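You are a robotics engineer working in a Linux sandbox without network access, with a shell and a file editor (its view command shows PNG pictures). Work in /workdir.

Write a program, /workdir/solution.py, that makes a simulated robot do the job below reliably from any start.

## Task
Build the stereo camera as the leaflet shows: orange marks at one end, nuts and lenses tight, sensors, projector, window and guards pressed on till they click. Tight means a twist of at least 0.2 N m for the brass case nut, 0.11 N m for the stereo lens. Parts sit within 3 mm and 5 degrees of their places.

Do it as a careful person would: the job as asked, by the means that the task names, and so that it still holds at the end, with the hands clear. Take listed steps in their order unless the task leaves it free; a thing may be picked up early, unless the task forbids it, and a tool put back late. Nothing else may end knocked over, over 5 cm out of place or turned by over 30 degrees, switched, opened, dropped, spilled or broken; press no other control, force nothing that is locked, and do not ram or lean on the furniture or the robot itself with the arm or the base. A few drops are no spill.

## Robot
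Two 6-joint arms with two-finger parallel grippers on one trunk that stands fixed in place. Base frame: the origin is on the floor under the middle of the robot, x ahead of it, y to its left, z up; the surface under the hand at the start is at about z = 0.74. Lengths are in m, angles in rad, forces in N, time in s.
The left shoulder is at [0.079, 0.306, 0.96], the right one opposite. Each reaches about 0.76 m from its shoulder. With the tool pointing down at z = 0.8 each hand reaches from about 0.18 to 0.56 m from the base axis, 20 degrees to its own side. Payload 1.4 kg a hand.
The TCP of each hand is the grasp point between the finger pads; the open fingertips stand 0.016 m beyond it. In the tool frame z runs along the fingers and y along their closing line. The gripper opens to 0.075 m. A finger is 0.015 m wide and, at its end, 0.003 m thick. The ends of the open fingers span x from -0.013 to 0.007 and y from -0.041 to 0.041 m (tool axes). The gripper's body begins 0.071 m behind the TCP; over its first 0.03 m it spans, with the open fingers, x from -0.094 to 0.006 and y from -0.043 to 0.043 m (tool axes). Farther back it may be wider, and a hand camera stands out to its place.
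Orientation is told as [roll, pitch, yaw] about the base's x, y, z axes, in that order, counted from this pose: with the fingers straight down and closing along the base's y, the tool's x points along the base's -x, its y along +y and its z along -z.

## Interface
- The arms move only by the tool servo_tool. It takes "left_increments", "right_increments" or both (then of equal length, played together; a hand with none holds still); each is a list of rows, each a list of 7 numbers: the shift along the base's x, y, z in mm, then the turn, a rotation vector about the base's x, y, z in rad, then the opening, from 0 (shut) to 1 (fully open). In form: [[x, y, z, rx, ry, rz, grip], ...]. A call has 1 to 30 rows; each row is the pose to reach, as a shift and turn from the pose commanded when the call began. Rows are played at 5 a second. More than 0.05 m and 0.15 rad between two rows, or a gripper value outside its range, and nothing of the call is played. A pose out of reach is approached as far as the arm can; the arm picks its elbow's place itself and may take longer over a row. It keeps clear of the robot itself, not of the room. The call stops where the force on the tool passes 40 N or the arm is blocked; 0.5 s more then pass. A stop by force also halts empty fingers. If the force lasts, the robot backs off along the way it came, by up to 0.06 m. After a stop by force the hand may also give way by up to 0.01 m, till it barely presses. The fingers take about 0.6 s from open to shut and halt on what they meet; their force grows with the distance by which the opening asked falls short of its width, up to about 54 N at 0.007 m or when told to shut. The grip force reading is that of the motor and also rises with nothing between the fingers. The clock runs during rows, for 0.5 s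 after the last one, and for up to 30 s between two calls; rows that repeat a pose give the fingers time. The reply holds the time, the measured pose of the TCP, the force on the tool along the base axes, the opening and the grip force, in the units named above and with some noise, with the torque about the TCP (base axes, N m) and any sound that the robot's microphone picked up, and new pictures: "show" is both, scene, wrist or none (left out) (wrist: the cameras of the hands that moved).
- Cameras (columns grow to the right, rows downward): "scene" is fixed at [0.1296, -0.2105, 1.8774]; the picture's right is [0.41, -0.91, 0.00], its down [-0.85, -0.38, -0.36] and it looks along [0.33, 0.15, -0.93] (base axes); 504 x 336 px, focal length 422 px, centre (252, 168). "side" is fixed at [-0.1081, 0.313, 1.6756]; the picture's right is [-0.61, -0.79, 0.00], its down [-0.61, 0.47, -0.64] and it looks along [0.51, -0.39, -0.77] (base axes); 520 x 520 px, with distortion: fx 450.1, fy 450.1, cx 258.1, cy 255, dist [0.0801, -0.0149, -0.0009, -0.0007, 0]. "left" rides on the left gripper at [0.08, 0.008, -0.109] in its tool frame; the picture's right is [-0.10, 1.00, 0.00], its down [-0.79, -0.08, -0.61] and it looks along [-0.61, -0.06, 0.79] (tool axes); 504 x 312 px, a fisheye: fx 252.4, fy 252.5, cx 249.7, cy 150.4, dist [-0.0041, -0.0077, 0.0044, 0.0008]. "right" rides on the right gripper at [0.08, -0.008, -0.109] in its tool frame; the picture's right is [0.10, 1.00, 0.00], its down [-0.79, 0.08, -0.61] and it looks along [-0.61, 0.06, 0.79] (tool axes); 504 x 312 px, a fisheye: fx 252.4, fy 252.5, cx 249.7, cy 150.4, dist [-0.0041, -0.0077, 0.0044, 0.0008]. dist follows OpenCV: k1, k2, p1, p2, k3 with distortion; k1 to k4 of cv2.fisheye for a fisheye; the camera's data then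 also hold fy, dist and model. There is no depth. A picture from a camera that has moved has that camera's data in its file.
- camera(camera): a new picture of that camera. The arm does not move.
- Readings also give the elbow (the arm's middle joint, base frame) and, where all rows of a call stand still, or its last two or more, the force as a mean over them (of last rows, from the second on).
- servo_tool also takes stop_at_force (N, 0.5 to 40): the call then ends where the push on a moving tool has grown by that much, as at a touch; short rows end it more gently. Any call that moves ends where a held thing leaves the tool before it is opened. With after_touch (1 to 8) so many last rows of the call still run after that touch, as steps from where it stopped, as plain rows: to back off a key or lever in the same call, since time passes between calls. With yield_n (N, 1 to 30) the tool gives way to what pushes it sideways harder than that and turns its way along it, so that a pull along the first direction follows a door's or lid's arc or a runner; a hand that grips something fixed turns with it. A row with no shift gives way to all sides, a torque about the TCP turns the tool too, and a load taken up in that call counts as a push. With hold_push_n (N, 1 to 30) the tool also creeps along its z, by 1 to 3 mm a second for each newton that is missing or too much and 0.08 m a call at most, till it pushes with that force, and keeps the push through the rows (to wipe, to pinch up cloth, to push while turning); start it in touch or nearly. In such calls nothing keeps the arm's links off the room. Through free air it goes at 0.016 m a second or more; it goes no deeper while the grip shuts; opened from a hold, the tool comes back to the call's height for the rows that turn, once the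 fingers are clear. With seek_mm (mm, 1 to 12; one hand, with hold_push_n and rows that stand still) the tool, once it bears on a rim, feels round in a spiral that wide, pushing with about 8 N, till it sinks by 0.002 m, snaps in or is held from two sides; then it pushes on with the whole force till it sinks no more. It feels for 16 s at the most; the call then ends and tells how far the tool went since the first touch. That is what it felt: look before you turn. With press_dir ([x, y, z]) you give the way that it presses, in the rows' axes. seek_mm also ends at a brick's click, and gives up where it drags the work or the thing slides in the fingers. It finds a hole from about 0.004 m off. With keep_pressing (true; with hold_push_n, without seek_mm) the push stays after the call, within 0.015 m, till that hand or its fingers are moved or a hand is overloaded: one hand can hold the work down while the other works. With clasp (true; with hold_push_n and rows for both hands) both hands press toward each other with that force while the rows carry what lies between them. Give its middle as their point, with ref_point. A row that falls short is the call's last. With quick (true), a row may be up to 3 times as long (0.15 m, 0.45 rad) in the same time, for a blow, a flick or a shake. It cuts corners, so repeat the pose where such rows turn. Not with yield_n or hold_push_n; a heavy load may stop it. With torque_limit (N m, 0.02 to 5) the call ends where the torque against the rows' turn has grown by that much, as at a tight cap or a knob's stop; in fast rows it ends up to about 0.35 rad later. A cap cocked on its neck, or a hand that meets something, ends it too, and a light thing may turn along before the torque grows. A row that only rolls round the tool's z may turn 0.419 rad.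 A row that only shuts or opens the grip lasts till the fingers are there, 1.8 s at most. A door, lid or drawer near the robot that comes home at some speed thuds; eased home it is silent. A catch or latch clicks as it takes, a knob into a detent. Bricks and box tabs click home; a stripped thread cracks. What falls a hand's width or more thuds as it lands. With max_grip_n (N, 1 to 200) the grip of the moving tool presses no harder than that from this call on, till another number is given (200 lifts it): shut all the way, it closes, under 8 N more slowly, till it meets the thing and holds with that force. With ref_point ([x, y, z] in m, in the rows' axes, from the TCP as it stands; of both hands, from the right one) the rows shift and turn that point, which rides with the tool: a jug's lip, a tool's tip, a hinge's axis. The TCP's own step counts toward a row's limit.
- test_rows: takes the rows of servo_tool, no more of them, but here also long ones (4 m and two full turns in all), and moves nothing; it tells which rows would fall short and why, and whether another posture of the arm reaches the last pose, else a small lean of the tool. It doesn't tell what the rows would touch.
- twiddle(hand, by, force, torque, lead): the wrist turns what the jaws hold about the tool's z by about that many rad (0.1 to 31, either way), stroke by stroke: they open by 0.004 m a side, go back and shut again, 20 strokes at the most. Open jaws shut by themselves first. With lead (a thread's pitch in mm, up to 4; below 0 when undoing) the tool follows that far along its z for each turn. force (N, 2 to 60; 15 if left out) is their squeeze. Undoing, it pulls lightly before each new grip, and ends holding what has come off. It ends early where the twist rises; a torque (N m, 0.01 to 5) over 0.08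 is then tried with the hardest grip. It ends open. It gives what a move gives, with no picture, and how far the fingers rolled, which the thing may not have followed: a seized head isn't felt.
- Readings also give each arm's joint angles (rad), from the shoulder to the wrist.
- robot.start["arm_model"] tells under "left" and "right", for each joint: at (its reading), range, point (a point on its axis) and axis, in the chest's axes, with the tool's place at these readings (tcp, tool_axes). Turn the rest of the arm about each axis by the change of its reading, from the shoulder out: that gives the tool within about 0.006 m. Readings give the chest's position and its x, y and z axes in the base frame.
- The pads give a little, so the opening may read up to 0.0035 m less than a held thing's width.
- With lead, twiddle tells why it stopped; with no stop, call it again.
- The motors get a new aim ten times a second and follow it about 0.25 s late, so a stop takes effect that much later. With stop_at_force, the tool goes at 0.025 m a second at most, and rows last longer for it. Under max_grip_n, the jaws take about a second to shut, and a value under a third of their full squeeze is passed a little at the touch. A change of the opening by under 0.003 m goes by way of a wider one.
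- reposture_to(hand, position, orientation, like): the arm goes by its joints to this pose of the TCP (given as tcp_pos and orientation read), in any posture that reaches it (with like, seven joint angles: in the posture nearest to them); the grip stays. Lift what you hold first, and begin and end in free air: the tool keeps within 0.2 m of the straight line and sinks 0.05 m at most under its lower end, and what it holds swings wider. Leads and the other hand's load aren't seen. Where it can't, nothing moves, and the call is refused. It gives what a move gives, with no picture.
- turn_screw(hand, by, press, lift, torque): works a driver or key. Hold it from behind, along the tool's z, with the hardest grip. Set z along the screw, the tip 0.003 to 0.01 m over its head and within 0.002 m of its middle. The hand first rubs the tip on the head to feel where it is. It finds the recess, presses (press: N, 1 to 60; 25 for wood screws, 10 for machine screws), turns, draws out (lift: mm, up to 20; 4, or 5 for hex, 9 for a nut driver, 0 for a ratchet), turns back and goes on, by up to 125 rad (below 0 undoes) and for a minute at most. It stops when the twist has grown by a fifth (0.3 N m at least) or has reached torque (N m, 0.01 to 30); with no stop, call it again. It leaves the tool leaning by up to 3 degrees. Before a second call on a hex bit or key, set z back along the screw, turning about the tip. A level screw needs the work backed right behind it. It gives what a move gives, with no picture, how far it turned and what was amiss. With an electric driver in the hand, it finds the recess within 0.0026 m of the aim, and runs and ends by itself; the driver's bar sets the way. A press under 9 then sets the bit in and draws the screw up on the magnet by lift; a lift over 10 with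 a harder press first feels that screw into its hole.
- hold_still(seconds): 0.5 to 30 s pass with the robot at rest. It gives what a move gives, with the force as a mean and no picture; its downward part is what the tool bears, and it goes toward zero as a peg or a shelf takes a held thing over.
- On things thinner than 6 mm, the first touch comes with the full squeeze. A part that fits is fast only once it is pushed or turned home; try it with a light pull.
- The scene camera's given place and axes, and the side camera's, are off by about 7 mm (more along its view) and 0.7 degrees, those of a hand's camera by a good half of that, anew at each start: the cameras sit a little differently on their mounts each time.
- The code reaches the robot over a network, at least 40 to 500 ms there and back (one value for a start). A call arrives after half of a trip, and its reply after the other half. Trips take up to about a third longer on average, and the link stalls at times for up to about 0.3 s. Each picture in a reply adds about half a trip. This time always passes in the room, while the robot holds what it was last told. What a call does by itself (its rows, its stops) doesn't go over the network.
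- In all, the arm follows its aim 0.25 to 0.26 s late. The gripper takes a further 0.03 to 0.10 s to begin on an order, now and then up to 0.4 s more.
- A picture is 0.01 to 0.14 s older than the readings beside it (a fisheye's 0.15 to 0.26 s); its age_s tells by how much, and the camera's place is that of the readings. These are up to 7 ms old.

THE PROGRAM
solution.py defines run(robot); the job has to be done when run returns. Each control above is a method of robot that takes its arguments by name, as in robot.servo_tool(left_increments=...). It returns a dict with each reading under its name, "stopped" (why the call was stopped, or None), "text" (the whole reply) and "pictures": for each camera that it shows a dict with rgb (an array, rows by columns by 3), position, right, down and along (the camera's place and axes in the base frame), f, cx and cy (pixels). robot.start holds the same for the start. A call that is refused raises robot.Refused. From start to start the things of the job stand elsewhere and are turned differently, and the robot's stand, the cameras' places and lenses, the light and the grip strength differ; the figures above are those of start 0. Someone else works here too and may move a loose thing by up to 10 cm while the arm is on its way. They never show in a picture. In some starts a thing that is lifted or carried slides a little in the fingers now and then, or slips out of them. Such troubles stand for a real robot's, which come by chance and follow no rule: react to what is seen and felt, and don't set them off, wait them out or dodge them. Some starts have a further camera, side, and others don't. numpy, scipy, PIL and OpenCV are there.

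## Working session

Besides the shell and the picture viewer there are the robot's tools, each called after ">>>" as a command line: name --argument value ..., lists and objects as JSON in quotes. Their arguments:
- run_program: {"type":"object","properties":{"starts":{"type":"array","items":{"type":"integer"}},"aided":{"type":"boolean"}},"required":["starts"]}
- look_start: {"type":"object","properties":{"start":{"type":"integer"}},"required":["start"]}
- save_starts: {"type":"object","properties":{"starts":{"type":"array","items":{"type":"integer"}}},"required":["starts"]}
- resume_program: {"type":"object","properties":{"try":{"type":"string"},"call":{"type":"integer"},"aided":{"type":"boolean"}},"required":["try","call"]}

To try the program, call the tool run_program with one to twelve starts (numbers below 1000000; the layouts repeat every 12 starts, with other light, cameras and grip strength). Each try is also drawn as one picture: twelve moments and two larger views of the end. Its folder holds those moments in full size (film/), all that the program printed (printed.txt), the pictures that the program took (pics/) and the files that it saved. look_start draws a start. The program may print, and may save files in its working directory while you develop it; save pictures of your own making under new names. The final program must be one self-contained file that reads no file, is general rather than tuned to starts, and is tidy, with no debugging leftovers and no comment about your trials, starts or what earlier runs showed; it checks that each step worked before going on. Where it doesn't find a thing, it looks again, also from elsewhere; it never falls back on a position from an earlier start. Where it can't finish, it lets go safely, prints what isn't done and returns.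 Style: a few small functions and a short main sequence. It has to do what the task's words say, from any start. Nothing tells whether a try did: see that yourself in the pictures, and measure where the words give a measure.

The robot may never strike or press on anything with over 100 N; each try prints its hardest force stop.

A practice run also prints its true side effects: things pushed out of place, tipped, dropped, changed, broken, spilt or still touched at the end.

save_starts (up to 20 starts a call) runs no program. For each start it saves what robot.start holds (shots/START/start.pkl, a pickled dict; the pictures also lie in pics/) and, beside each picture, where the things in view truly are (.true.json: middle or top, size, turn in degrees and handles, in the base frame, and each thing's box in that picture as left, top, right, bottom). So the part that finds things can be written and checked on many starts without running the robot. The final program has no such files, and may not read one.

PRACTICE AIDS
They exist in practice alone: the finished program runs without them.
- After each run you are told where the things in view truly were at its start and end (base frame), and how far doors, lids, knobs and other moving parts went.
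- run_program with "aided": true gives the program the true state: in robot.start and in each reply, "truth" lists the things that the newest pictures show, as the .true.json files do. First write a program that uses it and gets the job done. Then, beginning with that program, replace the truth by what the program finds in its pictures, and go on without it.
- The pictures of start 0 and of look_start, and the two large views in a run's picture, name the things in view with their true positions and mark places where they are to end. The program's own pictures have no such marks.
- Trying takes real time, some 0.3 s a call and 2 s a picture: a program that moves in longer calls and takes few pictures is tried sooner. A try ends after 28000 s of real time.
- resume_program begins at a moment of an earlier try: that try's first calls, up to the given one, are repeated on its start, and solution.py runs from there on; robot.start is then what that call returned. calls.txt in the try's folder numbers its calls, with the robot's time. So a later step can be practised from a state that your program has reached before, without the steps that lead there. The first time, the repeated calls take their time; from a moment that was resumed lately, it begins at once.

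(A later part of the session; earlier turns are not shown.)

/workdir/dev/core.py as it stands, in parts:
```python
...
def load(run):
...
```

>>> run_program --starts '[36,37,38,39,40,41,42,43,44,45,46,47]' --aided true

```text
start 36: the program ran to its end; ended at 47 s after 16 calls; force stops 0; side effects: none; picture: runs/016_start36/film.png
truly, at the start (base frame, m): main circuit board middle [0.634, 0.242, 0.749], turned -1.0 degrees; white spacer middle [0.34, -0.154, 0.75], turned 134.0 degrees; white spacer middle [0.417, 0.153, 0.75], turned -113.0 degrees; camera shell middle [0.618, -0.437, 0.759], turned 75.0 degrees; image sensor middle [0.411, 0.037, 0.748], turned 41.0 degrees; image sensor middle [0.554, 0.083, 0.748], turned -38.0 degrees; pattern projector middle [0.341, 0.195, 0.75], turned 105.0 degrees; projector window middle [0.402, -0.128, 0.748], turned 25.0 degrees; brass case nut middle [0.341, 0.033, 0.747], turned 69.0 degrees; stereo lens middle [0.367, -0.316, 0.76], turned -112.0 degrees; lens guard middle [0.475, -0.303, 0.764], turned 128.0 degrees; brass case nut middle [0.463, 0.311, 0.747], turned -45.0 degrees; stereo lens middle [0.341, -0.409, 0.76], turned -41.0 degrees; lens guard middle [0.461, -0.445, 0.764], turned 92.0 degrees
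truly, at the end (base frame, m): main circuit board middle [0.634, 0.242, 0.749], turned -1.0 degrees; white spacer middle [0.34, -0.154, 0.75], turned 134.0 degrees; white spacer middle [0.417, 0.153, 0.75], turned -113.0 degrees; camera shell middle [0.618, -0.437, 0.759], turned 75.0 degrees; image sensor middle [0.411, 0.037, 0.748], turned 41.0 degrees; image sensor middle [0.554, 0.083, 0.748], turned -38.0 degrees; pattern projector middle [0.341, 0.195, 0.75], turned 105.0 degrees; projector window middle [0.402, -0.128, 0.748], turned 25.0 degrees; brass case nut middle [0.341, 0.033, 0.747], turned 69.0 degrees; stereo lens middle [0.367, -0.316, 0.76], turned -112.0 degrees; lens guard middle [0.475, -0.303, 0.764], turned 128.0 degrees; brass case nut middle [0.463, 0.311, 0.747], turned -45.0 degrees; stereo lens middle [0.341, -0.409, 0.76], turned -41.0 degrees; lens guard middle [0.461, -0.445, 0.764], turned 92.0 degrees; camera back plate middle [0.475, -0.12, 0.773], turned -90.0 degrees
cal True
cal False

start 37: the program ran to its end; ended at 44 s after 16 calls; force stops 0; side effects: none; picture: runs/016_start37/film.png
truly, at the start (base frame, m): main circuit board middle [0.639, 0.336, 0.749], turned -90.0 degrees; white spacer middle [0.412, 0.359, 0.75], turned -33.0 degrees; white spacer middle [0.566, 0.374, 0.75], turned 35.0 degrees; camera shell middle [0.665, -0.266, 0.759], turned 174.0 degrees; image sensor middle [0.403, 0.229, 0.748], turned -143.0 degrees; image sensor middle [0.409, 0.42, 0.748], turned -122.0 degrees; pattern projector middle [0.515, 0.467, 0.75], turned -67.0 degrees; projector window middle [0.377, -0.128, 0.748], turned -16.0 degrees; brass case nut middle [0.458, 0.337, 0.747], turned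 -83.0 degrees; stereo lens middle [0.389, -0.204, 0.76], turned 120.0 degrees; lens guard middle [0.513, -0.18, 0.764], turned 81.0 degrees; brass case nut middle [0.342, 0.459, 0.747], turned -96.0 degrees; stereo lens middle [0.352, -0.378, 0.76], turned 114.0 degrees; lens guard middle [0.465, -0.35, 0.764], turned -87.0 degrees; camera back plate middle [0.525, 0.08, 0.773], turned -90.0 degrees
truly, at the end (base frame, m): main circuit board middle [0.639, 0.336, 0.749], turned -90.0 degrees; white spacer middle [0.412, 0.359, 0.75], turned -33.0 degrees; white spacer middle [0.566, 0.374, 0.75], turned 35.0 degrees; camera shell middle [0.665, -0.266, 0.759], turned 174.0 degrees; image sensor middle [0.403, 0.229, 0.748], turned -143.0 degrees; image sensor middle [0.409, 0.42, 0.748], turned -122.0 degrees; pattern projector middle [0.515, 0.467, 0.75], turned -67.0 degrees; projector window middle [0.377, -0.128, 0.748], turned -16.0 degrees; brass case nut middle [0.458, 0.337, 0.747], turned -83.0 degrees; stereo lens middle [0.389, -0.204, 0.76], turned 120.0 degrees; lens guard middle [0.513, -0.18, 0.764], turned 81.0 degrees; brass case nut middle [0.342, 0.459, 0.747], turned -96.0 degrees; stereo lens middle [0.352, -0.378, 0.76], turned 114.0 degrees; lens guard middle [0.465, -0.35, 0.764], turned -87.0 degrees
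cal True
cal False

start 38: the program ran to its end; ended at 46 s after 16 calls; force stops 0; side effects: none; picture: runs/016_start38/film.png
truly, at the start (base frame, m): main circuit board middle [0.53, 0.014, 0.749], turned -88.0 degrees; white spacer middle [0.492, -0.148, 0.75], turned 49.0 degrees; white spacer middle [0.323, -0.032, 0.75], turned 9.0 degrees; camera shell middle [0.516, -0.408, 0.759], turned 63.0 degrees; image sensor middle [0.299, 0.037, 0.748], turned -78.0 degrees; image sensor middle [0.366, 0.131, 0.748], turned -13.0 degrees; pattern projector middle [0.37, 0.278, 0.75], turned 87.0 degrees; projector window middle [0.356, -0.359, 0.748], turned -89.0 degrees; brass case nut middle [0.217, 0.027, 0.747], turned 3.0 degrees; stereo lens middle [0.264, -0.452, 0.76], turned 134.0 degrees; lens guard middle [0.369, -0.433, 0.764], turned -58.0 degrees; brass case nut middle [0.219, 0.089, 0.747], turned 2.0 degrees; stereo lens middle [0.292, -0.548, 0.76], turned 68.0 degrees; lens guard middle [0.359, -0.539, 0.764], turned 82.0 degrees; camera back plate middle [0.425, -0.12, 0.773], turned -90.0 degrees
truly, at the end (base frame, m): main circuit board middle [0.53, 0.014, 0.749], turned -88.0 degrees; white spacer middle [0.492, -0.148, 0.75], turned 49.0 degrees; white spacer middle [0.323, -0.032, 0.75], turned 9.0 degrees; camera shell middle [0.516, -0.408, 0.759], turned 63.0 degrees; image sensor middle [0.299, 0.037, 0.748], turned -78.0 degrees; image sensor middle [0.366, 0.131, 0.748], turned -13.0 degrees; pattern projector middle [0.37, 0.278, 0.75], turned 87.0 degrees; projector window middle [0.356, -0.359, 0.748], turned -89.0 degrees; brass case nut middle [0.217, 0.027, 0.747], turned 3.0 degrees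; stereo lens middle [0.264, -0.452, 0.76], turned 134.0 degrees; lens guard middle [0.369, -0.433, 0.764], turned -58.0 degrees; brass case nut middle [0.219, 0.089, 0.747], turned 2.0 degrees; stereo lens middle [0.292, -0.548, 0.76], turned 68.0 degrees; lens guard middle [0.359, -0.539, 0.764], turned 82.0 degrees; camera back plate middle [0.425, -0.12, 0.773], turned -90.0 degrees
cal False
cal False

start 39: the program ran to its end; ended at 50 s after 16 calls; force stops 0; side effects: none; picture: runs/016_start39/film.png
truly, at the start (base frame, m): main circuit board middle [0.574, 0.387, 0.749], turned 156.0 degrees; white spacer middle [0.532, 0.075, 0.75], turned 84.0 degrees; white spacer middle [0.416, -0.107, 0.75], turned 35.0 degrees; camera shell middle [0.647, -0.18, 0.759], turned 92.0 degrees; image sensor middle [0.393, 0.136, 0.748], turned 74.0 degrees; image sensor middle [0.306, 0.177, 0.748], turned 127.0 degrees; pattern projector middle [0.358, 0.288, 0.75], turned 127.0 degrees; projector window middle [0.29, -0.189, 0.748], turned -59.0 degrees; brass case nut middle [0.265, 0.233, 0.747], turned 116.0 degrees; stereo lens middle [0.413, -0.208, 0.76], turned -176.0 degrees; lens guard middle [0.473, -0.314, 0.764], turned -140.0 degrees; brass case nut middle [0.407, 0.343, 0.747], turned -173.0 degrees; stereo lens middle [0.401, -0.509, 0.76], turned -95.0 degrees; lens guard middle [0.31, -0.409, 0.764], turned 45.0 degrees; camera back plate middle [0.475, -0.02, 0.773], turned -90.0 degrees
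truly, at the end (base frame, m): main circuit board middle [0.574, 0.387, 0.749], turned 156.0 degrees; white spacer middle [0.532, 0.075, 0.75], turned 84.0 degrees; white spacer middle [0.416, -0.107, 0.75], turned 35.0 degrees; camera shell middle [0.647, -0.18, 0.759], turned 92.0 degrees; image sensor middle [0.393, 0.136, 0.748], turned 74.0 degrees; image sensor middle [0.306, 0.177, 0.748], turned 127.0 degrees; pattern projector middle [0.358, 0.288, 0.75], turned 127.0 degrees; projector window middle [0.29, -0.189, 0.748], turned -59.0 degrees; brass case nut middle [0.265, 0.233, 0.747], turned 116.0 degrees; stereo lens middle [0.413, -0.208, 0.76], turned -176.0 degrees; lens guard middle [0.473, -0.314, 0.764], turned -140.0 degrees; brass case nut middle [0.407, 0.343, 0.747], turned -173.0 degrees; stereo lens middle [0.401, -0.509, 0.76], turned -95.0 degrees; lens guard middle [0.31, -0.409, 0.764], turned 45.0 degrees
cal True
cal False

start 40: the program ran to its end; ended at 47 s after 16 calls; force stops 0; side effects: none; picture: runs/016_start40/film.png
truly, at the start (base frame, m): main circuit board middle [0.695, 0.331, 0.749], turned 85.0 degrees; white spacer middle [0.368, 0.073, 0.75], turned -157.0 degrees; white spacer middle [0.536, 0.309, 0.75], turned 9.0 degrees; camera shell middle [0.462, -0.411, 0.759], turned -7.0 degrees; image sensor middle [0.447, 0.316, 0.748], turned 16.0 degrees; image sensor middle [0.485, 0.369, 0.748], turned -175.0 degrees; pattern projector middle [0.416, 0.45, 0.75], turned 175.0 degrees; projector window middle [0.379, -0.065, 0.748], turned 27.0 degrees; brass case nut middle [0.384, 0.279, 0.747], turned -17.0 degrees; stereo lens middle [0.351, -0.184, 0.76], turned 136.0 degrees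; lens guard middle [0.547, -0.16, 0.764], turned -29.0 degrees; brass case nut middle [0.333, 0.297, 0.747], turned -94.0 degrees; stereo lens middle [0.328, -0.249, 0.76], turned -134.0 degrees; lens guard middle [0.454, -0.161, 0.764], turned 148.0 degrees; camera back plate middle [0.525, 0.03, 0.773], turned -90.0 degrees
truly, at the end (base frame, m): main circuit board middle [0.695, 0.331, 0.749], turned 85.0 degrees; white spacer middle [0.368, 0.073, 0.75], turned -157.0 degrees; white spacer middle [0.536, 0.309, 0.75], turned 9.0 degrees; camera shell middle [0.462, -0.411, 0.759], turned -7.0 degrees; image sensor middle [0.447, 0.316, 0.748], turned 16.0 degrees; image sensor middle [0.485, 0.369, 0.748], turned -175.0 degrees; pattern projector middle [0.416, 0.45, 0.75], turned 175.0 degrees; projector window middle [0.379, -0.065, 0.748], turned 27.0 degrees; brass case nut middle [0.384, 0.279, 0.747], turned -17.0 degrees; stereo lens middle [0.351, -0.184, 0.76], turned 136.0 degrees; lens guard middle [0.547, -0.16, 0.764], turned -29.0 degrees; brass case nut middle [0.333, 0.297, 0.747], turned -94.0 degrees; stereo lens middle [0.328, -0.249, 0.76], turned -134.0 degrees; lens guard middle [0.454, -0.161, 0.764], turned 148.0 degrees
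cal True
cal True

start 41: the program ran to its end; ended at 47 s after 16 calls; force stops 0; side effects: none; picture: runs/016_start41/film.png
truly, at the start (base frame, m): main circuit board middle [0.652, 0.217, 0.749], turned 97.0 degrees; white spacer middle [0.461, -0.006, 0.75], turned 87.0 degrees; white spacer middle [0.452, -0.047, 0.75], turned -50.0 degrees; camera shell middle [0.631, -0.223, 0.759], turned 105.0 degrees; image sensor middle [0.418, 0.327, 0.748], turned 128.0 degrees; image sensor middle [0.379, 0.217, 0.748], turned 165.0 degrees; pattern projector middle [0.548, 0.415, 0.75], turned -28.0 degrees; projector window middle [0.37, -0.152, 0.748], turned -153.0 degrees; brass case nut middle [0.456, 0.224, 0.747], turned -141.0 degrees; stereo lens middle [0.401, -0.229, 0.76], turned -113.0 degrees; lens guard middle [0.468, -0.229, 0.764], turned -98.0 degrees; brass case nut middle [0.406, 0.374, 0.747], turned -180.0 degrees; stereo lens middle [0.359, -0.284, 0.76], turned -62.0 degrees; lens guard middle [0.457, -0.315, 0.764], turned -106.0 degrees; camera back plate middle [0.525, 0.03, 0.773], turned -90.0 degrees
truly, at the end (base frame, m): main circuit board middle [0.652, 0.217, 0.749], turned 97.0 degrees; white spacer middle [0.461, -0.006, 0.75], turned 87.0 degrees; white spacer middle [0.452, -0.047, 0.75], turned -50.0 degrees; camera shell middle [0.631, -0.223, 0.759], turned 105.0 degrees; image sensor middle [0.418, 0.327, 0.748], turned 128.0 degrees; image sensor middle [0.379, 0.217, 0.748], turned 165.0 degrees; pattern projector middle [0.548, 0.415, 0.75], turned -28.0 degrees; projector window middle [0.37, -0.152, 0.748], turned -153.0 degrees; brass case nut middle [0.456, 0.224, 0.747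], turned -141.0 degrees; stereo lens middle [0.401, -0.229, 0.76], turned -113.0 degrees; lens guard middle [0.468, -0.229, 0.764], turned -98.0 degrees; brass case nut middle [0.406, 0.374, 0.747], turned -180.0 degrees; stereo lens middle [0.359, -0.284, 0.76], turned -62.0 degrees; lens guard middle [0.457, -0.315, 0.764], turned -106.0 degrees
cal False
cal True

start 42: the program ran to its end; ended at 44 s after 16 calls; force stops 0; side effects: none; picture: runs/016_start42/film.png
truly, at the start (base frame, m): main circuit board middle [0.609, 0.273, 0.749], turned -91.0 degrees; white spacer middle [0.433, 0.07, 0.75], turned -177.0 degrees; white spacer middle [0.461, 0.233, 0.75], turned 150.0 degrees; camera shell middle [0.57, -0.307, 0.759], turned 89.0 degrees; image sensor middle [0.457, 0.184, 0.748], turned -108.0 degrees; image sensor middle [0.476, 0.388, 0.748], turned -155.0 degrees; pattern projector middle [0.51, 0.457, 0.75], turned 84.0 degrees; projector window middle [0.373, -0.139, 0.748], turned -110.0 degrees; brass case nut middle [0.468, 0.121, 0.747], turned 92.0 degrees; stereo lens middle [0.394, -0.383, 0.76], turned 174.0 degrees; lens guard middle [0.423, -0.288, 0.764], turned -117.0 degrees; brass case nut middle [0.326, 0.282, 0.747], turned -26.0 degrees; stereo lens middle [0.339, -0.366, 0.76], turned 137.0 degrees; lens guard middle [0.467, -0.39, 0.764], turned -82.0 degrees; camera back plate middle [0.525, -0.02, 0.773], turned -90.0 degrees
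truly, at the end (base frame, m): main circuit board middle [0.609, 0.273, 0.749], turned -91.0 degrees; white spacer middle [0.433, 0.07, 0.75], turned -177.0 degrees; white spacer middle [0.461, 0.233, 0.75], turned 150.0 degrees; camera shell middle [0.57, -0.307, 0.759], turned 89.0 degrees; image sensor middle [0.457, 0.184, 0.748], turned -108.0 degrees; image sensor middle [0.476, 0.388, 0.748], turned -155.0 degrees; pattern projector middle [0.51, 0.457, 0.75], turned 84.0 degrees; projector window middle [0.373, -0.139, 0.748], turned -110.0 degrees; brass case nut middle [0.468, 0.121, 0.747], turned 92.0 degrees; stereo lens middle [0.394, -0.383, 0.76], turned 174.0 degrees; lens guard middle [0.423, -0.288, 0.764], turned -117.0 degrees; brass case nut middle [0.326, 0.282, 0.747], turned -26.0 degrees; stereo lens middle [0.339, -0.366, 0.76], turned 137.0 degrees; lens guard middle [0.467, -0.39, 0.764], turned -82.0 degrees
cal True
cal False

start 43: the program ran to its end; ended at 47 s after 16 calls; force stops 0; side effects: none; picture: runs/016_start43/film.png
truly, at the start (base frame, m): main circuit board middle [0.691, 0.04, 0.749], turned -104.0 degrees; white spacer middle [0.385, 0.367, 0.75], turned -57.0 degrees; white spacer middle [0.425, 0.143, 0.75], turned 144.0 degrees; camera shell middle [0.712, -0.324, 0.759], turned -82.0 degrees; image sensor middle [0.544, 0.205, 0.748], turned -127.0 degrees; image sensor middle [0.554, 0.34, 0.748], turned -131.0 degrees; pattern projector middle [0.504, 0.286, 0.75], turned 74.0 degrees; projector window middle [0.379, -0.06, 0.748], turned -11.0 degrees; brass case nut middle [0.413, 0.308, 0.747], turned -98.0 degrees; stereo lens middle [0.491, -0.204, 0.76], turned -171.0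 degrees; lens guard middle [0.593, -0.261, 0.764], turned 129.0 degrees; brass case nut middle [0.535, 0.482, 0.747], turned 10.0 degrees; stereo lens middle [0.418, -0.227, 0.76], turned -24.0 degrees; lens guard middle [0.473, -0.321, 0.764], turned -97.0 degrees
truly, at the end (base frame, m): main circuit board middle [0.691, 0.04, 0.749], turned -104.0 degrees; white spacer middle [0.385, 0.367, 0.75], turned -57.0 degrees; white spacer middle [0.425, 0.143, 0.75], turned 144.0 degrees; camera shell middle [0.712, -0.324, 0.759], turned -82.0 degrees; image sensor middle [0.544, 0.205, 0.748], turned -127.0 degrees; image sensor middle [0.554, 0.34, 0.748], turned -131.0 degrees; pattern projector middle [0.504, 0.286, 0.75], turned 74.0 degrees; projector window middle [0.379, -0.06, 0.748], turned -11.0 degrees; brass case nut middle [0.413, 0.308, 0.747], turned -98.0 degrees; stereo lens middle [0.491, -0.204, 0.76], turned -171.0 degrees; lens guard middle [0.593, -0.261, 0.764], turned 129.0 degrees; brass case nut middle [0.535, 0.482, 0.747], turned 10.0 degrees; stereo lens middle [0.418, -0.227, 0.76], turned -24.0 degrees; lens guard middle [0.473, -0.321, 0.764], turned -97.0 degrees
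cal True
cal True

start 44: the program ran to its end; ended at 44 s after 16 calls; force stops 0; side effects: none; picture: runs/016_start44/film.png
truly, at the start (base frame, m): main circuit board middle [0.575, 0.051, 0.749], turned 83.0 degrees; white spacer middle [0.638, -0.064, 0.75], turned 101.0 degrees; white spacer middle [0.356, -0.027, 0.75], turned 99.0 degrees; camera shell middle [0.53, -0.454, 0.759], turned 180.0 degrees; image sensor middle [0.466, 0.099, 0.748], turned 138.0 degrees; image sensor middle [0.353, 0.122, 0.748], turned 55.0 degrees; pattern projector middle [0.554, 0.348, 0.75], turned -131.0 degrees; projector window middle [0.382, -0.194, 0.748], turned -17.0 degrees; brass case nut middle [0.413, 0.093, 0.747], turned 78.0 degrees; stereo lens middle [0.357, -0.372, 0.76], turned -158.0 degrees; lens guard middle [0.618, -0.382, 0.764], turned 6.0 degrees; brass case nut middle [0.377, 0.306, 0.747], turned -87.0 degrees; stereo lens middle [0.327, -0.498, 0.76], turned 43.0 degrees; lens guard middle [0.479, -0.529, 0.764], turned -124.0 degrees; camera back plate middle [0.475, -0.12, 0.773], turned -90.0 degrees
truly, at the end (base frame, m): main circuit board middle [0.575, 0.051, 0.749], turned 83.0 degrees; white spacer middle [0.638, -0.064, 0.75], turned 101.0 degrees; white spacer middle [0.356, -0.027, 0.75], turned 99.0 degrees; camera shell middle [0.53, -0.454, 0.759], turned 180.0 degrees; image sensor middle [0.466, 0.099, 0.748], turned 138.0 degrees; image sensor middle [0.353, 0.122, 0.748], turned 55.0 degrees; pattern projector middle [0.554, 0.348, 0.75], turned -131.0 degrees; projector window middle [0.382, -0.194, 0.748], turned -17.0 degrees; brass case nut middle [0.413, 0.093, 0.747], turned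 78.0 degrees; stereo lens middle [0.357, -0.372, 0.76], turned -158.0 degrees; lens guard middle [0.618, -0.382, 0.764], turned 6.0 degrees; brass case nut middle [0.377, 0.306, 0.747], turned -87.0 degrees; stereo lens middle [0.327, -0.498, 0.76], turned 43.0 degrees; lens guard middle [0.479, -0.529, 0.764], turned -124.0 degrees; camera back plate middle [0.475, -0.12, 0.773], turned -90.0 degrees
cal False
cal True

start 45: the program ran to its end; ended at 48 s after 16 calls; force stops 0; side effects: none; picture: runs/016_start45/film.png
truly, at the start (base frame, m): main circuit board middle [0.529, 0.176, 0.749], turned -92.0 degrees; white spacer middle [0.551, -0.16, 0.75], turned 139.0 degrees; white spacer middle [0.718, 0.231, 0.75], turned 1.0 degrees; camera shell middle [0.596, -0.375, 0.759], turned -104.0 degrees; image sensor middle [0.32, -0.021, 0.748], turned -87.0 degrees; image sensor middle [0.389, 0.2, 0.748], turned 63.0 degrees; pattern projector middle [0.35, 0.296, 0.75], turned 40.0 degrees; projector window middle [0.364, -0.283, 0.748], turned -118.0 degrees; brass case nut middle [0.301, 0.223, 0.747], turned 110.0 degrees; stereo lens middle [0.409, -0.335, 0.76], turned -11.0 degrees; lens guard middle [0.472, -0.297, 0.764], turned 127.0 degrees; brass case nut middle [0.34, 0.138, 0.747], turned -137.0 degrees; stereo lens middle [0.288, -0.543, 0.76], turned 29.0 degrees; lens guard middle [0.358, -0.472, 0.764], turned -84.0 degrees; camera back plate middle [0.475, -0.12, 0.773], turned -90.0 degrees
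truly, at the end (base frame, m): main circuit board middle [0.529, 0.176, 0.749], turned -92.0 degrees; white spacer middle [0.551, -0.16, 0.75], turned 139.0 degrees; white spacer middle [0.718, 0.231, 0.75], turned 1.0 degrees; camera shell middle [0.596, -0.375, 0.759], turned -104.0 degrees; image sensor middle [0.32, -0.021, 0.748], turned -87.0 degrees; image sensor middle [0.389, 0.2, 0.748], turned 63.0 degrees; pattern projector middle [0.35, 0.296, 0.75], turned 40.0 degrees; projector window middle [0.364, -0.283, 0.748], turned -118.0 degrees; brass case nut middle [0.301, 0.223, 0.747], turned 110.0 degrees; stereo lens middle [0.409, -0.335, 0.76], turned -11.0 degrees; lens guard middle [0.472, -0.297, 0.764], turned 127.0 degrees; brass case nut middle [0.34, 0.138, 0.747], turned -137.0 degrees; stereo lens middle [0.288, -0.543, 0.76], turned 29.0 degrees; lens guard middle [0.358, -0.472, 0.764], turned -84.0 degrees; camera back plate middle [0.475, -0.12, 0.773], turned -90.0 degrees
cal False
cal True

start 46: the program ran to its end; ended at 49 s after 16 calls; force stops 0; side effects: none; picture: runs/016_start46/film.png
truly, at the start (base frame, m): main circuit board middle [0.642, 0.101, 0.749], turned 87.0 degrees; white spacer middle [0.35, -0.154, 0.75], turned -154.0 degrees; white spacer middle [0.365, 0.101, 0.75], turned -142.0 degrees; camera shell middle [0.582, -0.367, 0.759], turned -97.0 degrees; image sensor middle [0.457, 0.141, 0.748], turned 155.0 degrees; image sensor middle [0.415, 0.305, 0.748], turned -74.0 degrees; pattern projector middle [0.551, 0.436, 0.75], turned 101.0 degrees; projector window middle [0.361, -0.354, 0.748], turned -80.0 degrees; brass case nut middle [0.273, 0.159, 0.747], turned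 -142.0 degrees; stereo lens middle [0.336, -0.28, 0.76], turned -7.0 degrees; lens guard middle [0.437, -0.257, 0.764], turned -135.0 degrees; brass case nut middle [0.348, 0.39, 0.747], turned -30.0 degrees; stereo lens middle [0.271, -0.456, 0.76], turned 121.0 degrees; lens guard middle [0.392, -0.44, 0.764], turned 73.0 degrees; camera back plate middle [0.475, -0.07, 0.773], turned -90.0 degrees
truly, at the end (base frame, m): main circuit board middle [0.642, 0.101, 0.749], turned 87.0 degrees; white spacer middle [0.35, -0.154, 0.75], turned -154.0 degrees; white spacer middle [0.365, 0.101, 0.75], turned -142.0 degrees; camera shell middle [0.582, -0.367, 0.759], turned -97.0 degrees; image sensor middle [0.457, 0.141, 0.748], turned 155.0 degrees; image sensor middle [0.415, 0.305, 0.748], turned -74.0 degrees; pattern projector middle [0.551, 0.436, 0.75], turned 101.0 degrees; projector window middle [0.361, -0.354, 0.748], turned -80.0 degrees; brass case nut middle [0.273, 0.159, 0.747], turned -142.0 degrees; stereo lens middle [0.336, -0.28, 0.76], turned -7.0 degrees; lens guard middle [0.437, -0.257, 0.764], turned -135.0 degrees; brass case nut middle [0.348, 0.39, 0.747], turned -30.0 degrees; stereo lens middle [0.271, -0.456, 0.76], turned 121.0 degrees; lens guard middle [0.392, -0.44, 0.764], turned 73.0 degrees; camera back plate middle [0.475, -0.07, 0.773], turned -90.0 degrees
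cal False
cal False

start 47: the program ran to its end; ended at 47 s after 16 calls; force stops 0; side effects: none; picture: runs/016_start47/film.png
truly, at the start (base frame, m): main circuit board middle [0.702, 0.372, 0.749], turned -148.0 degrees; white spacer middle [0.595, 0.042, 0.75], turned -149.0 degrees; white spacer middle [0.47, 0.086, 0.75], turned 19.0 degrees; camera shell middle [0.696, -0.298, 0.759], turned 93.0 degrees; image sensor middle [0.43, 0.114, 0.748], turned -83.0 degrees; image sensor middle [0.538, 0.28, 0.748], turned 52.0 degrees; pattern projector middle [0.466, 0.363, 0.75], turned 19.0 degrees; projector window middle [0.452, -0.225, 0.748], turned -65.0 degrees; brass case nut middle [0.364, 0.195, 0.747], turned 55.0 degrees; stereo lens middle [0.384, -0.288, 0.76], turned -70.0 degrees; lens guard middle [0.59, -0.144, 0.764], turned 7.0 degrees; brass case nut middle [0.357, 0.398, 0.747], turned 44.0 degrees; stereo lens middle [0.452, -0.284, 0.76], turned 30.0 degrees; lens guard middle [0.535, -0.35, 0.764], turned 41.0 degrees; camera back plate middle [0.525, 0.03, 0.773], turned -90.0 degrees
truly, at the end (base frame, m): main circuit board middle [0.702, 0.372, 0.749], turned -148.0 degrees; white spacer middle [0.595, 0.042, 0.75], turned -149.0 degrees; white spacer middle [0.47, 0.086, 0.75], turned 19.0 degrees; camera shell middle [0.696, -0.298, 0.759], turned 93.0 degrees; image sensor middle [0.43, 0.114, 0.748], turned -83.0 degrees; image sensor middle [0.538, 0.28, 0.748], turned 52.0 degrees; pattern projector middle [0.466, 0.363, 0.75], turned 19.0 degrees; projector window middle [0.452, -0.225, 0.748], turned -65.0 degrees; brass case nut middle [0.364, 0.195, 0.747], turned 55.0 degrees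; stereo lens middle [0.384, -0.288, 0.76], turned -70.0 degrees; lens guard middle [0.59, -0.144, 0.764], turned 7.0 degrees; brass case nut middle [0.357, 0.398, 0.747], turned 44.0 degrees; stereo lens middle [0.452, -0.284, 0.76], turned 30.0 degrees; lens guard middle [0.535, -0.35, 0.764], turned 41.0 degrees
cal True
cal False
```

```bash
cd /workdir; python - <<'E'
import pickle,glob
for f in sorted(glob.glob('runs/016*/log.pkl')):
    L=pickle.load(open(f,'rb'));print(f,round(L[1][3]['wall'][0])%10000,round(L[-1][3]['wall'][1])%10000,L[-1][2]['clock'])
E
```

```text
runs/016_start36/log.pkl 9240 9268 46.6
runs/016_start37/log.pkl 9219 9250 43.9
runs/016_start38/log.pkl 9219 9250 46.3
runs/016_start39/log.pkl 9219 9253 49.7
runs/016_start40/log.pkl 9241 9268 47.3
runs/016_start41/log.pkl 9240 9269 46.8
runs/016_start42/log.pkl 9240 9267 44.4
runs/016_start43/log.pkl 9195 9229 46.9
runs/016_start44/log.pkl 9217 9249 44.0
runs/016_start45/log.pkl 9195 9229 47.7
runs/016_start46/log.pkl 9195 9228 48.4
runs/016_start47/log.pkl 9195 9226 46.9
```

```bash
cd /workdir; ls; ls dev dev/src; wc -l dev/src/*; cat dev/mk.sh
```

```text
dev
pics
runs
shots
solution.py
start0
view
dev:
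ba.py
ba2.py
core.py
dbg.py
e0.py
e1.py
e2.py
e3.py
e4.py
e5.py
e6.py
e7.py
e8.py
fit.py
k0.py
kin.py
mk.sh
models.py
mont.py
src
src_v1
sub.py
t1.py
t10.py
t11.py
t12.py
t13.py
t14.py
t15.py
t16.py
t2.py
t20.py
t21.py
t3.py
t4.py
t5.py
t6.py
t7.py
t8.py
t9.py
x1.py
x2.py
x3.py
x4.py
xlib.py

dev/src:
a_geometry.py
b_shapes.py
c_vision.py
d_belief.py
e_arm.py
e_find.py
f_plan.py
g_cell.py
  140 dev/src/a_geometry.py
  140 dev/src/b_shapes.py
  179 dev/src/c_vision.py
  181 dev/src/d_belief.py
  140 dev/src/e_arm.py
   81 dev/src/e_find.py
   96 dev/src/f_plan.py
   83 dev/src/g_cell.py
 1040 total
#!/bin/bash
cd /workdir; cat dev/src/[a-y]_*.py dev/dbg.py "$@" > solution.py; python -c "import ast;ast.parse(open('solution.py').read())"
```

```bash
cd /workdir; cat dev/src/a_geometry.py dev/src/b_shapes.py
```

```text
"""Builds the stereo camera of the leaflet with two soft arms, guided by their hand cameras."""
import collections
import itertools
import math

import cv2
import numpy as np
from scipy.linalg import block_diag
from scipy.spatial import ConvexHull
from scipy.spatial.transform import Rotation

MM = 0.001
TABLE_Z = 0.74
SIDE = {"left": 1, "right": -1}
UP = np.array([0.0, 0.0, 1.0])
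FULL_OPENING = 0.075


# ---------------------------------------------------------------- poses

def rotation(vector):
    return cv2.Rodrigues(np.asarray(vector, float))[0]


def rotation_vector(R):
    return Rotation.from_matrix(R).as_rotvec()


def pose(R, position):
    T = np.eye(4)
    T[:3, :3], T[:3, 3] = R, position
    return T


def upright(position, yaw=0.0):
    return pose(rotation(UP * yaw), position)


def shifted(T, shift):
    T = T.copy()
    T[..., :3, 3] += shift
    return T


def inverse(T):
    return pose(T[:3, :3].T, -T[:3, :3].T @ T[:3, 3])


def apply(T, points):
    return np.asarray(points) @ T[:3, :3].T + T[:3, 3]


def twist(step):
    return pose(rotation(step[3:]), step[:3])


def untwist(T):
    return np.r_[T[:3, 3], rotation_vector(T[:3, :3])]


def adjoint(T):
    """Carries a small motion (shift, turn) from T's own frame to the outer one."""
    R = T[:3, :3]
    return np.block([[R, np.cross(T[:3, 3], R.T).T], [np.zeros((3, 3)), R]])


def yaw_of(T):
    return math.atan2(T[1, 0], T[0, 0])


def lean_of(T):
    return math.acos(np.clip(T[2, 2], -1, 1))


def wrapped(angle, period=2 * math.pi):
    return (angle + period / 2) % period - period / 2


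def tool_pose(position, yaw, tilt):
    """Fingers down, then tilted away from the hand camera about their level closing line."""
    yaw, tilt = np.broadcast_arrays(yaw, tilt)
    c, s, ct, st = np.cos(yaw), np.sin(yaw), np.cos(tilt), np.sin(tilt)
    T = np.zeros(yaw.shape + (4, 4))
    T[..., :3, 0] = np.stack([-c * ct, -s * ct, -st], -1)
    T[..., :3, 1] = np.stack([-s, c, 0 * c], -1)
    T[..., :3, 2] = np.stack([c * st, s * st, -ct], -1)
    T[..., 3, 3] = 1
    return shifted(T, position)


# ---------------------------------------------------------------- the arms' kinematics

JOINT_LOW = np.array([-2.56, -1.51, 0.33, -1.51, 0.06, -2.03])
JOINT_HIGH = np.array([3.0, 2.04, 3.03, 1.51, 3.08, 2.03])
JOINT_HOME = np.array([0, 0, 1, 1, 1, 0]) * math.pi / 2
JOINT_POINTS = np.array([[0, 0, 0], [20, 0, 0], [20, 0, 264], [265, 0, 324], [265, 0, 250], [265, 0, 250]]) * MM
UPPER_ARM, FOREARM, STRAIGHT_ELBOW = 0.264, math.hypot(0.245, 0.06), math.atan2(0.06, 0.245)
TOOL_DOWN = np.diag([-1.0, 1.0, -1.0])


def shoulder(hand):
    return np.array([0.06, 0.3 * SIDE[hand], 0.96])


def bearing(hand, position):
    """The direction in which the arm reaches out to a position."""
    offset = position - shoulder(hand)
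    return math.atan2(offset[1], offset[0])


def forward(hand, joints):
    """The tool's pose, and the small motion that each joint gives it."""
    side = SIDE[hand]
    axes = np.array([[0, 0, -side], [0, 1, 0], [0, 1, 0], [0, 1, 0], [side, 0, 0], [0, 0, side]], float)
    T, points, turned_axes = upright(shoulder(hand)), [], []
    for point, axis, angle in zip(JOINT_POINTS, axes, joints - JOINT_HOME):
        points.append(apply(T, point))
        turned_axes.append(T[:3, :3] @ axis)
        R = rotation(axis * angle)
        T = T @ pose(R, point - R @ point)
    return T @ pose(TOOL_DOWN, [0.221, 0, 0.0837]), np.hstack([np.cross(points, turned_axes), turned_axes]).T


def backward(hand, T):
    """Joint angles for one or many tool poses; the elbow is straight where they lie too far."""
    side, x, z = SIDE[hand], T[..., :3, 0], T[..., :3, 2]
    wrist = T[..., :3, 3] - 0.1663 * z - 0.044 * x - shoulder(hand)
    swing = np.arctan2(wrist[..., 1], wrist[..., 0])
    c, s = np.cos(swing), np.sin(swing)
    tilt = np.arctan2(z[..., 0] * c + z[..., 1] * s, -z[..., 2])
    out = wrist[..., 0] * c + wrist[..., 1] * s - 0.02 - 0.074 * np.sin(tilt)
    up = wrist[..., 2] + 0.074 * np.cos(tilt)
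    cosine = (out ** 2 + up ** 2 - UPPER_ARM ** 2 - FOREARM ** 2) / (2 * UPPER_ARM * FOREARM)
    bend = np.arccos(np.clip(cosine, -1, 1))
    lift = np.arctan2(out, up) - np.arctan2(FOREARM * np.sin(bend), UPPER_ARM + FOREARM * np.cos(bend))
    elbow = bend + STRAIGHT_ELBOW
    sway = math.pi / 2 + side * np.arcsin(np.clip(z[..., 1] * c - z[..., 0] * s, -1, 1))
    sway_axis = np.stack([c * np.cos(tilt), s * np.cos(tilt), np.sin(tilt)], -1)
    roll = side * np.arctan2((np.cross(sway_axis, x) * z).sum(-1), -(sway_axis * x).sum(-1))
    return np.stack([-side * swing, lift, elbow, math.pi - tilt - lift - elbow, sway, roll], -1)


# ---------------------------------------------------------------- what the things look like

TABLE_GREY, BEIGE, BLACK, LILAC = (165, 165, 165), (215, 212, 200), (45, 45, 48), (135, 135, 165)
ORANGE, GREEN, BLUE, RED = (225, 110, 50), (45, 110, 60), (20, 70, 140), (205, 40, 35)
GOLD, CREAM, STEEL, WHITE = (200, 160, 55), (205, 198, 175), (180, 180, 180), (200, 200, 195)
STUD_X, LENS_X, SINK_X = 116, 62, 30


def box(x, y, half_x, half_y, bottom, top, colour, edges="tbs"):
    """Sizes in mm; edges names those worth looking for: top, bottom, sides."""
    return False, (x, y, half_x, half_y, bottom, top), colour, edges


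def cylinder(x, radius, bottom, top, colour, edges="tbs"):
    return True, (x, 0, radius, radius, bottom, top), colour, edges


def disc(x, radius, height, colour):
    return cylinder(x, radius, height, height + 0.05, colour, "t")


class Model:
    """A thing as upright boxes and cylinders, with the origin in the middle of its foot."""

    def __init__(self, *shapes):
        rounds, sizes, colours, self.edge_kinds = zip(*shapes)
        self.round, self.colour = np.array(rounds), np.array(colours, float)
        self.middle, self.half, self.heights = np.split(np.array(sizes) * MM, 3, axis=1)
        self.extent = (np.abs(self.middle) + self.half).max(0)
        self.height = self.heights.max()
        self.radius = math.hypot(*self.extent, self.height / 2)
        self.rims = [self._rim(i) for i in range(len(shapes))]
        self.outline = np.array([[*point, z] for (rim, _), heights in zip(self.rims, self.heights) for point in rim[::4] for z in heights])

    def _rim(self, i):
        half = self.half[i]
        if self.round[i]:
            angles = np.linspace(0, 2 * math.pi, max(16, int(half[0] * 4700)), endpoint=False)
            c, s = np.cos(angles), np.sin(angles)
            return self.middle[i] + half * np.c_[c, s], np.c_[-s, c]
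        points, directions = [], []
        for along, sign in itertools.product(np.eye(2), (-1, 1)):
            length = half @ along
            steps = np.linspace(-1, 1, int(np.clip(length / MM, 3, 60))) * max(length - 1.5 * MM, length / 2)
            points.append(self.middle[i] + np.outer(steps, along) + sign * half * (1 - along))
            directions.append(np.tile(along, (len(steps), 1)))
        return np.vstack(points), np.vstack(directions)

    def _posts(self, i, eye):
        if not self.round[i]:
            return self.middle[i] + self.half[i] * np.array([[1, 1], [1, -1], [-1, 1], [-1, -1]])
        x, y = eye[:2] - self.middle[i]
        angles = math.atan2(y, x) + np.array([1, -1]) * math.acos(min(1, self.half[i, 0] / math.hypot(x, y, 1e-9)))
        return self.middle[i] + self.half[i] * np.c_[np.cos(angles), np.sin(angles)]

    def edges(self, eye):
        """Points on the edges, the edges' directions and the shapes that they belong to."""
        rows = []
        for i, (kinds, (bottom, top), (rim, along)) in enumerate(zip(self.edge_kinds, self.heights, self.rims)):
            ones = np.ones(len(rim))
            rows += [np.c_[rim, z * ones, along, 0 * ones, i * ones] for k, z in (("t", top), ("b", bottom)) if k in kinds]
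            if "s" in kinds:
                levels = np.linspace(bottom, top, max(2, int((top - bottom) * 750)) + 2)[1:-1]
                rows.append([[*post, z, *UP, i] for post in self._posts(i, eye) for z in levels])
        rows = np.vstack(rows)
        return rows[:, :3], rows[:, 3:6], rows[:, 6].astype(int)

    def cast(self, eye, rays):
        """For each ray the depth (9 for a miss), the shape, whether on its side, and the colour hit."""
        rays = np.where(np.abs(rays) < 1e-9, 1e-9, rays)
        low, high = ((z - eye[2]) / rays[:, 2:] for z in self.heights.T)
        offset = self.middle - eye[:2]
        (mid_x, span_x), (mid_y, span_y) = (
            (offset[:, k] / rays[:, k, None], self.half[:, k] / np.abs(rays[:, k, None])) for k in (0, 1))
        flat, toward = (rays[:, :2] ** 2).sum(1, keepdims=True), rays[:, :2] @ offset.T
        square = toward ** 2 - flat * ((offset ** 2).sum(1) - self.half[:, 0] ** 2)
        root = np.sqrt(np.maximum(square, 0))
        enter = np.where(self.round, np.where(square > 0, (toward - root) / flat, 9), np.maximum(mid_x - span_x, mid_y - span_y))
        leave = np.where(self.round, (toward + root) / flat, np.minimum(mid_x + span_x, mid_y + span_y))
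        depth = np.maximum(enter, np.minimum(low, high))
        depth = np.where((depth > 0) & (depth <= np.minimum(leave, np.maximum(low, high))), depth, 9)
        first = np.arange(len(rays)), depth.argmin(1)
        hit = depth[first] < 9
        on_side = hit & (enter[first] == depth[first])
        colour = np.where(hit[:, None], self.colour[first[1]] * np.where(on_side, 0.7, 1)[:, None], TABLE_GREY)
        return depth[first], np.where(hit, first[1], -1), on_side, colour

    def distance(self, points):
        """How far points lie from the thing; below zero inside it."""
        offset = np.abs(points[..., None, :2] - self.middle)
        beside = np.where(self.round, np.hypot(offset[..., 0], offset[..., 1]) - self.half[:, 0], (offset - self.half).max(-1))
        z = points[..., None, 2]
        return np.maximum(beside, np.maximum(z - self.heights[:, 1], self.heights[:, 0] - z)).min(-1)


ENDS = (-1, 1)
CORNERS = list(itertools.product(ENDS, ENDS))
MODELS = {
    "plate": Model(
        box(0, 0, 153.6, 39.5, 0, 6, BEIGE, "t"), box(0, 0, 132, 28, 6, 14.3, BLACK),
        box(0, 0, 94.8, 13.75, 14.3, 17.3, LILAC, "t"), box(-105.1, 0, 6.75, 23.8, 14.3, 14.5, ORANGE, "t"),
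        *[cylinder(e * STUD_X, 6.6, 14.3, 17.1, STEEL, "t") for e in ENDS],
        *[cylinder(e * STUD_X, 3, 17.1, 60, (130, 130, 130), "s") for e in ENDS],
        *[box(e * 123.5, f * 32.3, 9, 3.3, 6, 12.2, BEIGE, "t") for e, f in CORNERS],
        *[box(e * 136.4, f * 26, 3.3, 9.6, 6, 12.2, BEIGE, "t") for e, f in CORNERS]),
    "board": Model(
        box(0, 0, 125, 22, 0, 2, GREEN), box(-102.8, 0, 6.4, 22, 2, 2.1, ORANGE, "t"), box(0, 0, 7.6, 7.6, 2, 7.3, CREAM),
        *[disc(e * STUD_X, 3.5, 2, TABLE_GREY) for e in ENDS],
        *[box(e * LENS_X, 0, 5.6, 5.6, 2, 7.3, CREAM) for e in ENDS],
        *[box(e * SINK_X, 0, 7.8, 14, 2, 18, (125, 125, 128), "bs") for e in ENDS]),
    "shell": Model(
        box(0, 0, 132, 28, 0, 30.5, BLUE), box(-96.5, 0, 6.4, 24.7, 30.5, 30.7, ORANGE, "t"), disc(0, 9.7, 30.5, (20, 30, 45)),
        *[disc(e * STUD_X, 3.9, 30.5, (10, 25, 50)) for e in ENDS],
        *[cylinder(e * LENS_X, 17.4, 30.5, 38, STEEL, "t") for e in ENDS],
        *[disc(e * LENS_X, 12.9, 38, (50, 60, 80)) for e in ENDS]),
    "sensor": Model(
        box(0, 0, 13.8, 13.8, 0, 14.5, BLACK), box(0, 0, 8.9, 8.9, 14.5, 16.1, GOLD, "t"),
        box(0, 0, 6.5, 6.5, 16.1, 16.2, (70, 135, 140), "t")),
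    "projector": Model(cylinder(0, 14.3, 0, 16.1, RED), cylinder(0, 8.2, 16.1, 18.7, RED, "t"), disc(0, 5.9, 19.1, (60, 60, 60))),
    "spacer": Model(cylinder(0, 6.9, 0, 20.9, WHITE), disc(0, 3.6, 20.9, (70, 68, 60))),
    "nut": Model(cylinder(0, 11.8, 5.3, 14.7, GOLD), cylinder(0, 8.3, 0, 5.3, GOLD, "bs"), disc(0, 3.2, 14.7, (90, 65, 15))),
    "window": Model(cylinder(0, 14, 4.8, 16, BLACK), cylinder(0, 8.7, 0, 4.8, BLACK, "bs"), disc(0, 13, 16.8, (130, 90, 95))),
    "lens": Model(cylinder(0, 15, 5.7, 39, BLACK), cylinder(0, 11.5, 0, 5.7, (110, 110, 110), "bs"), disc(0, 13.8, 39.5, (95, 95, 105))),
    "guard": Model(
        cylinder(0, 21, 0, 45.2, (200, 200, 200), "bs"), cylinder(0, 21, 45.2, 47.9, (55, 55, 55), "tb"),
        disc(0, 14.5, 48.1, (100, 100, 100))),
}

# One finger's outline in the tool frame, y counted from its pad: down the outer side, round the tip, up the inner side.
FINGER = np.array([
    [6.6, 16.5, -32.8], [6.7, 10.2, -17.7], [6.6, 7.5, -10.7], [6.6, 4.7, 5.4], [6.8, 2.6, 16], [6, 0, 16],
    [-4.1, 0, 15.8], [-15.1, 0, 4.4], [-24.9, 0.5, -6.5], [-44.6, 1.8, -28.3]]) * MM
FINGER_ROOT = np.array([[-90, 2, -71], [6.6, 0, -75], [6.6, 30, -75], [6.6, 29, -58]]) * MM


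def on_both_fingers(points, opening):
    one = points + [0, opening / 2, 0]
    return np.stack([one, one * [1, -1, 1]])
```

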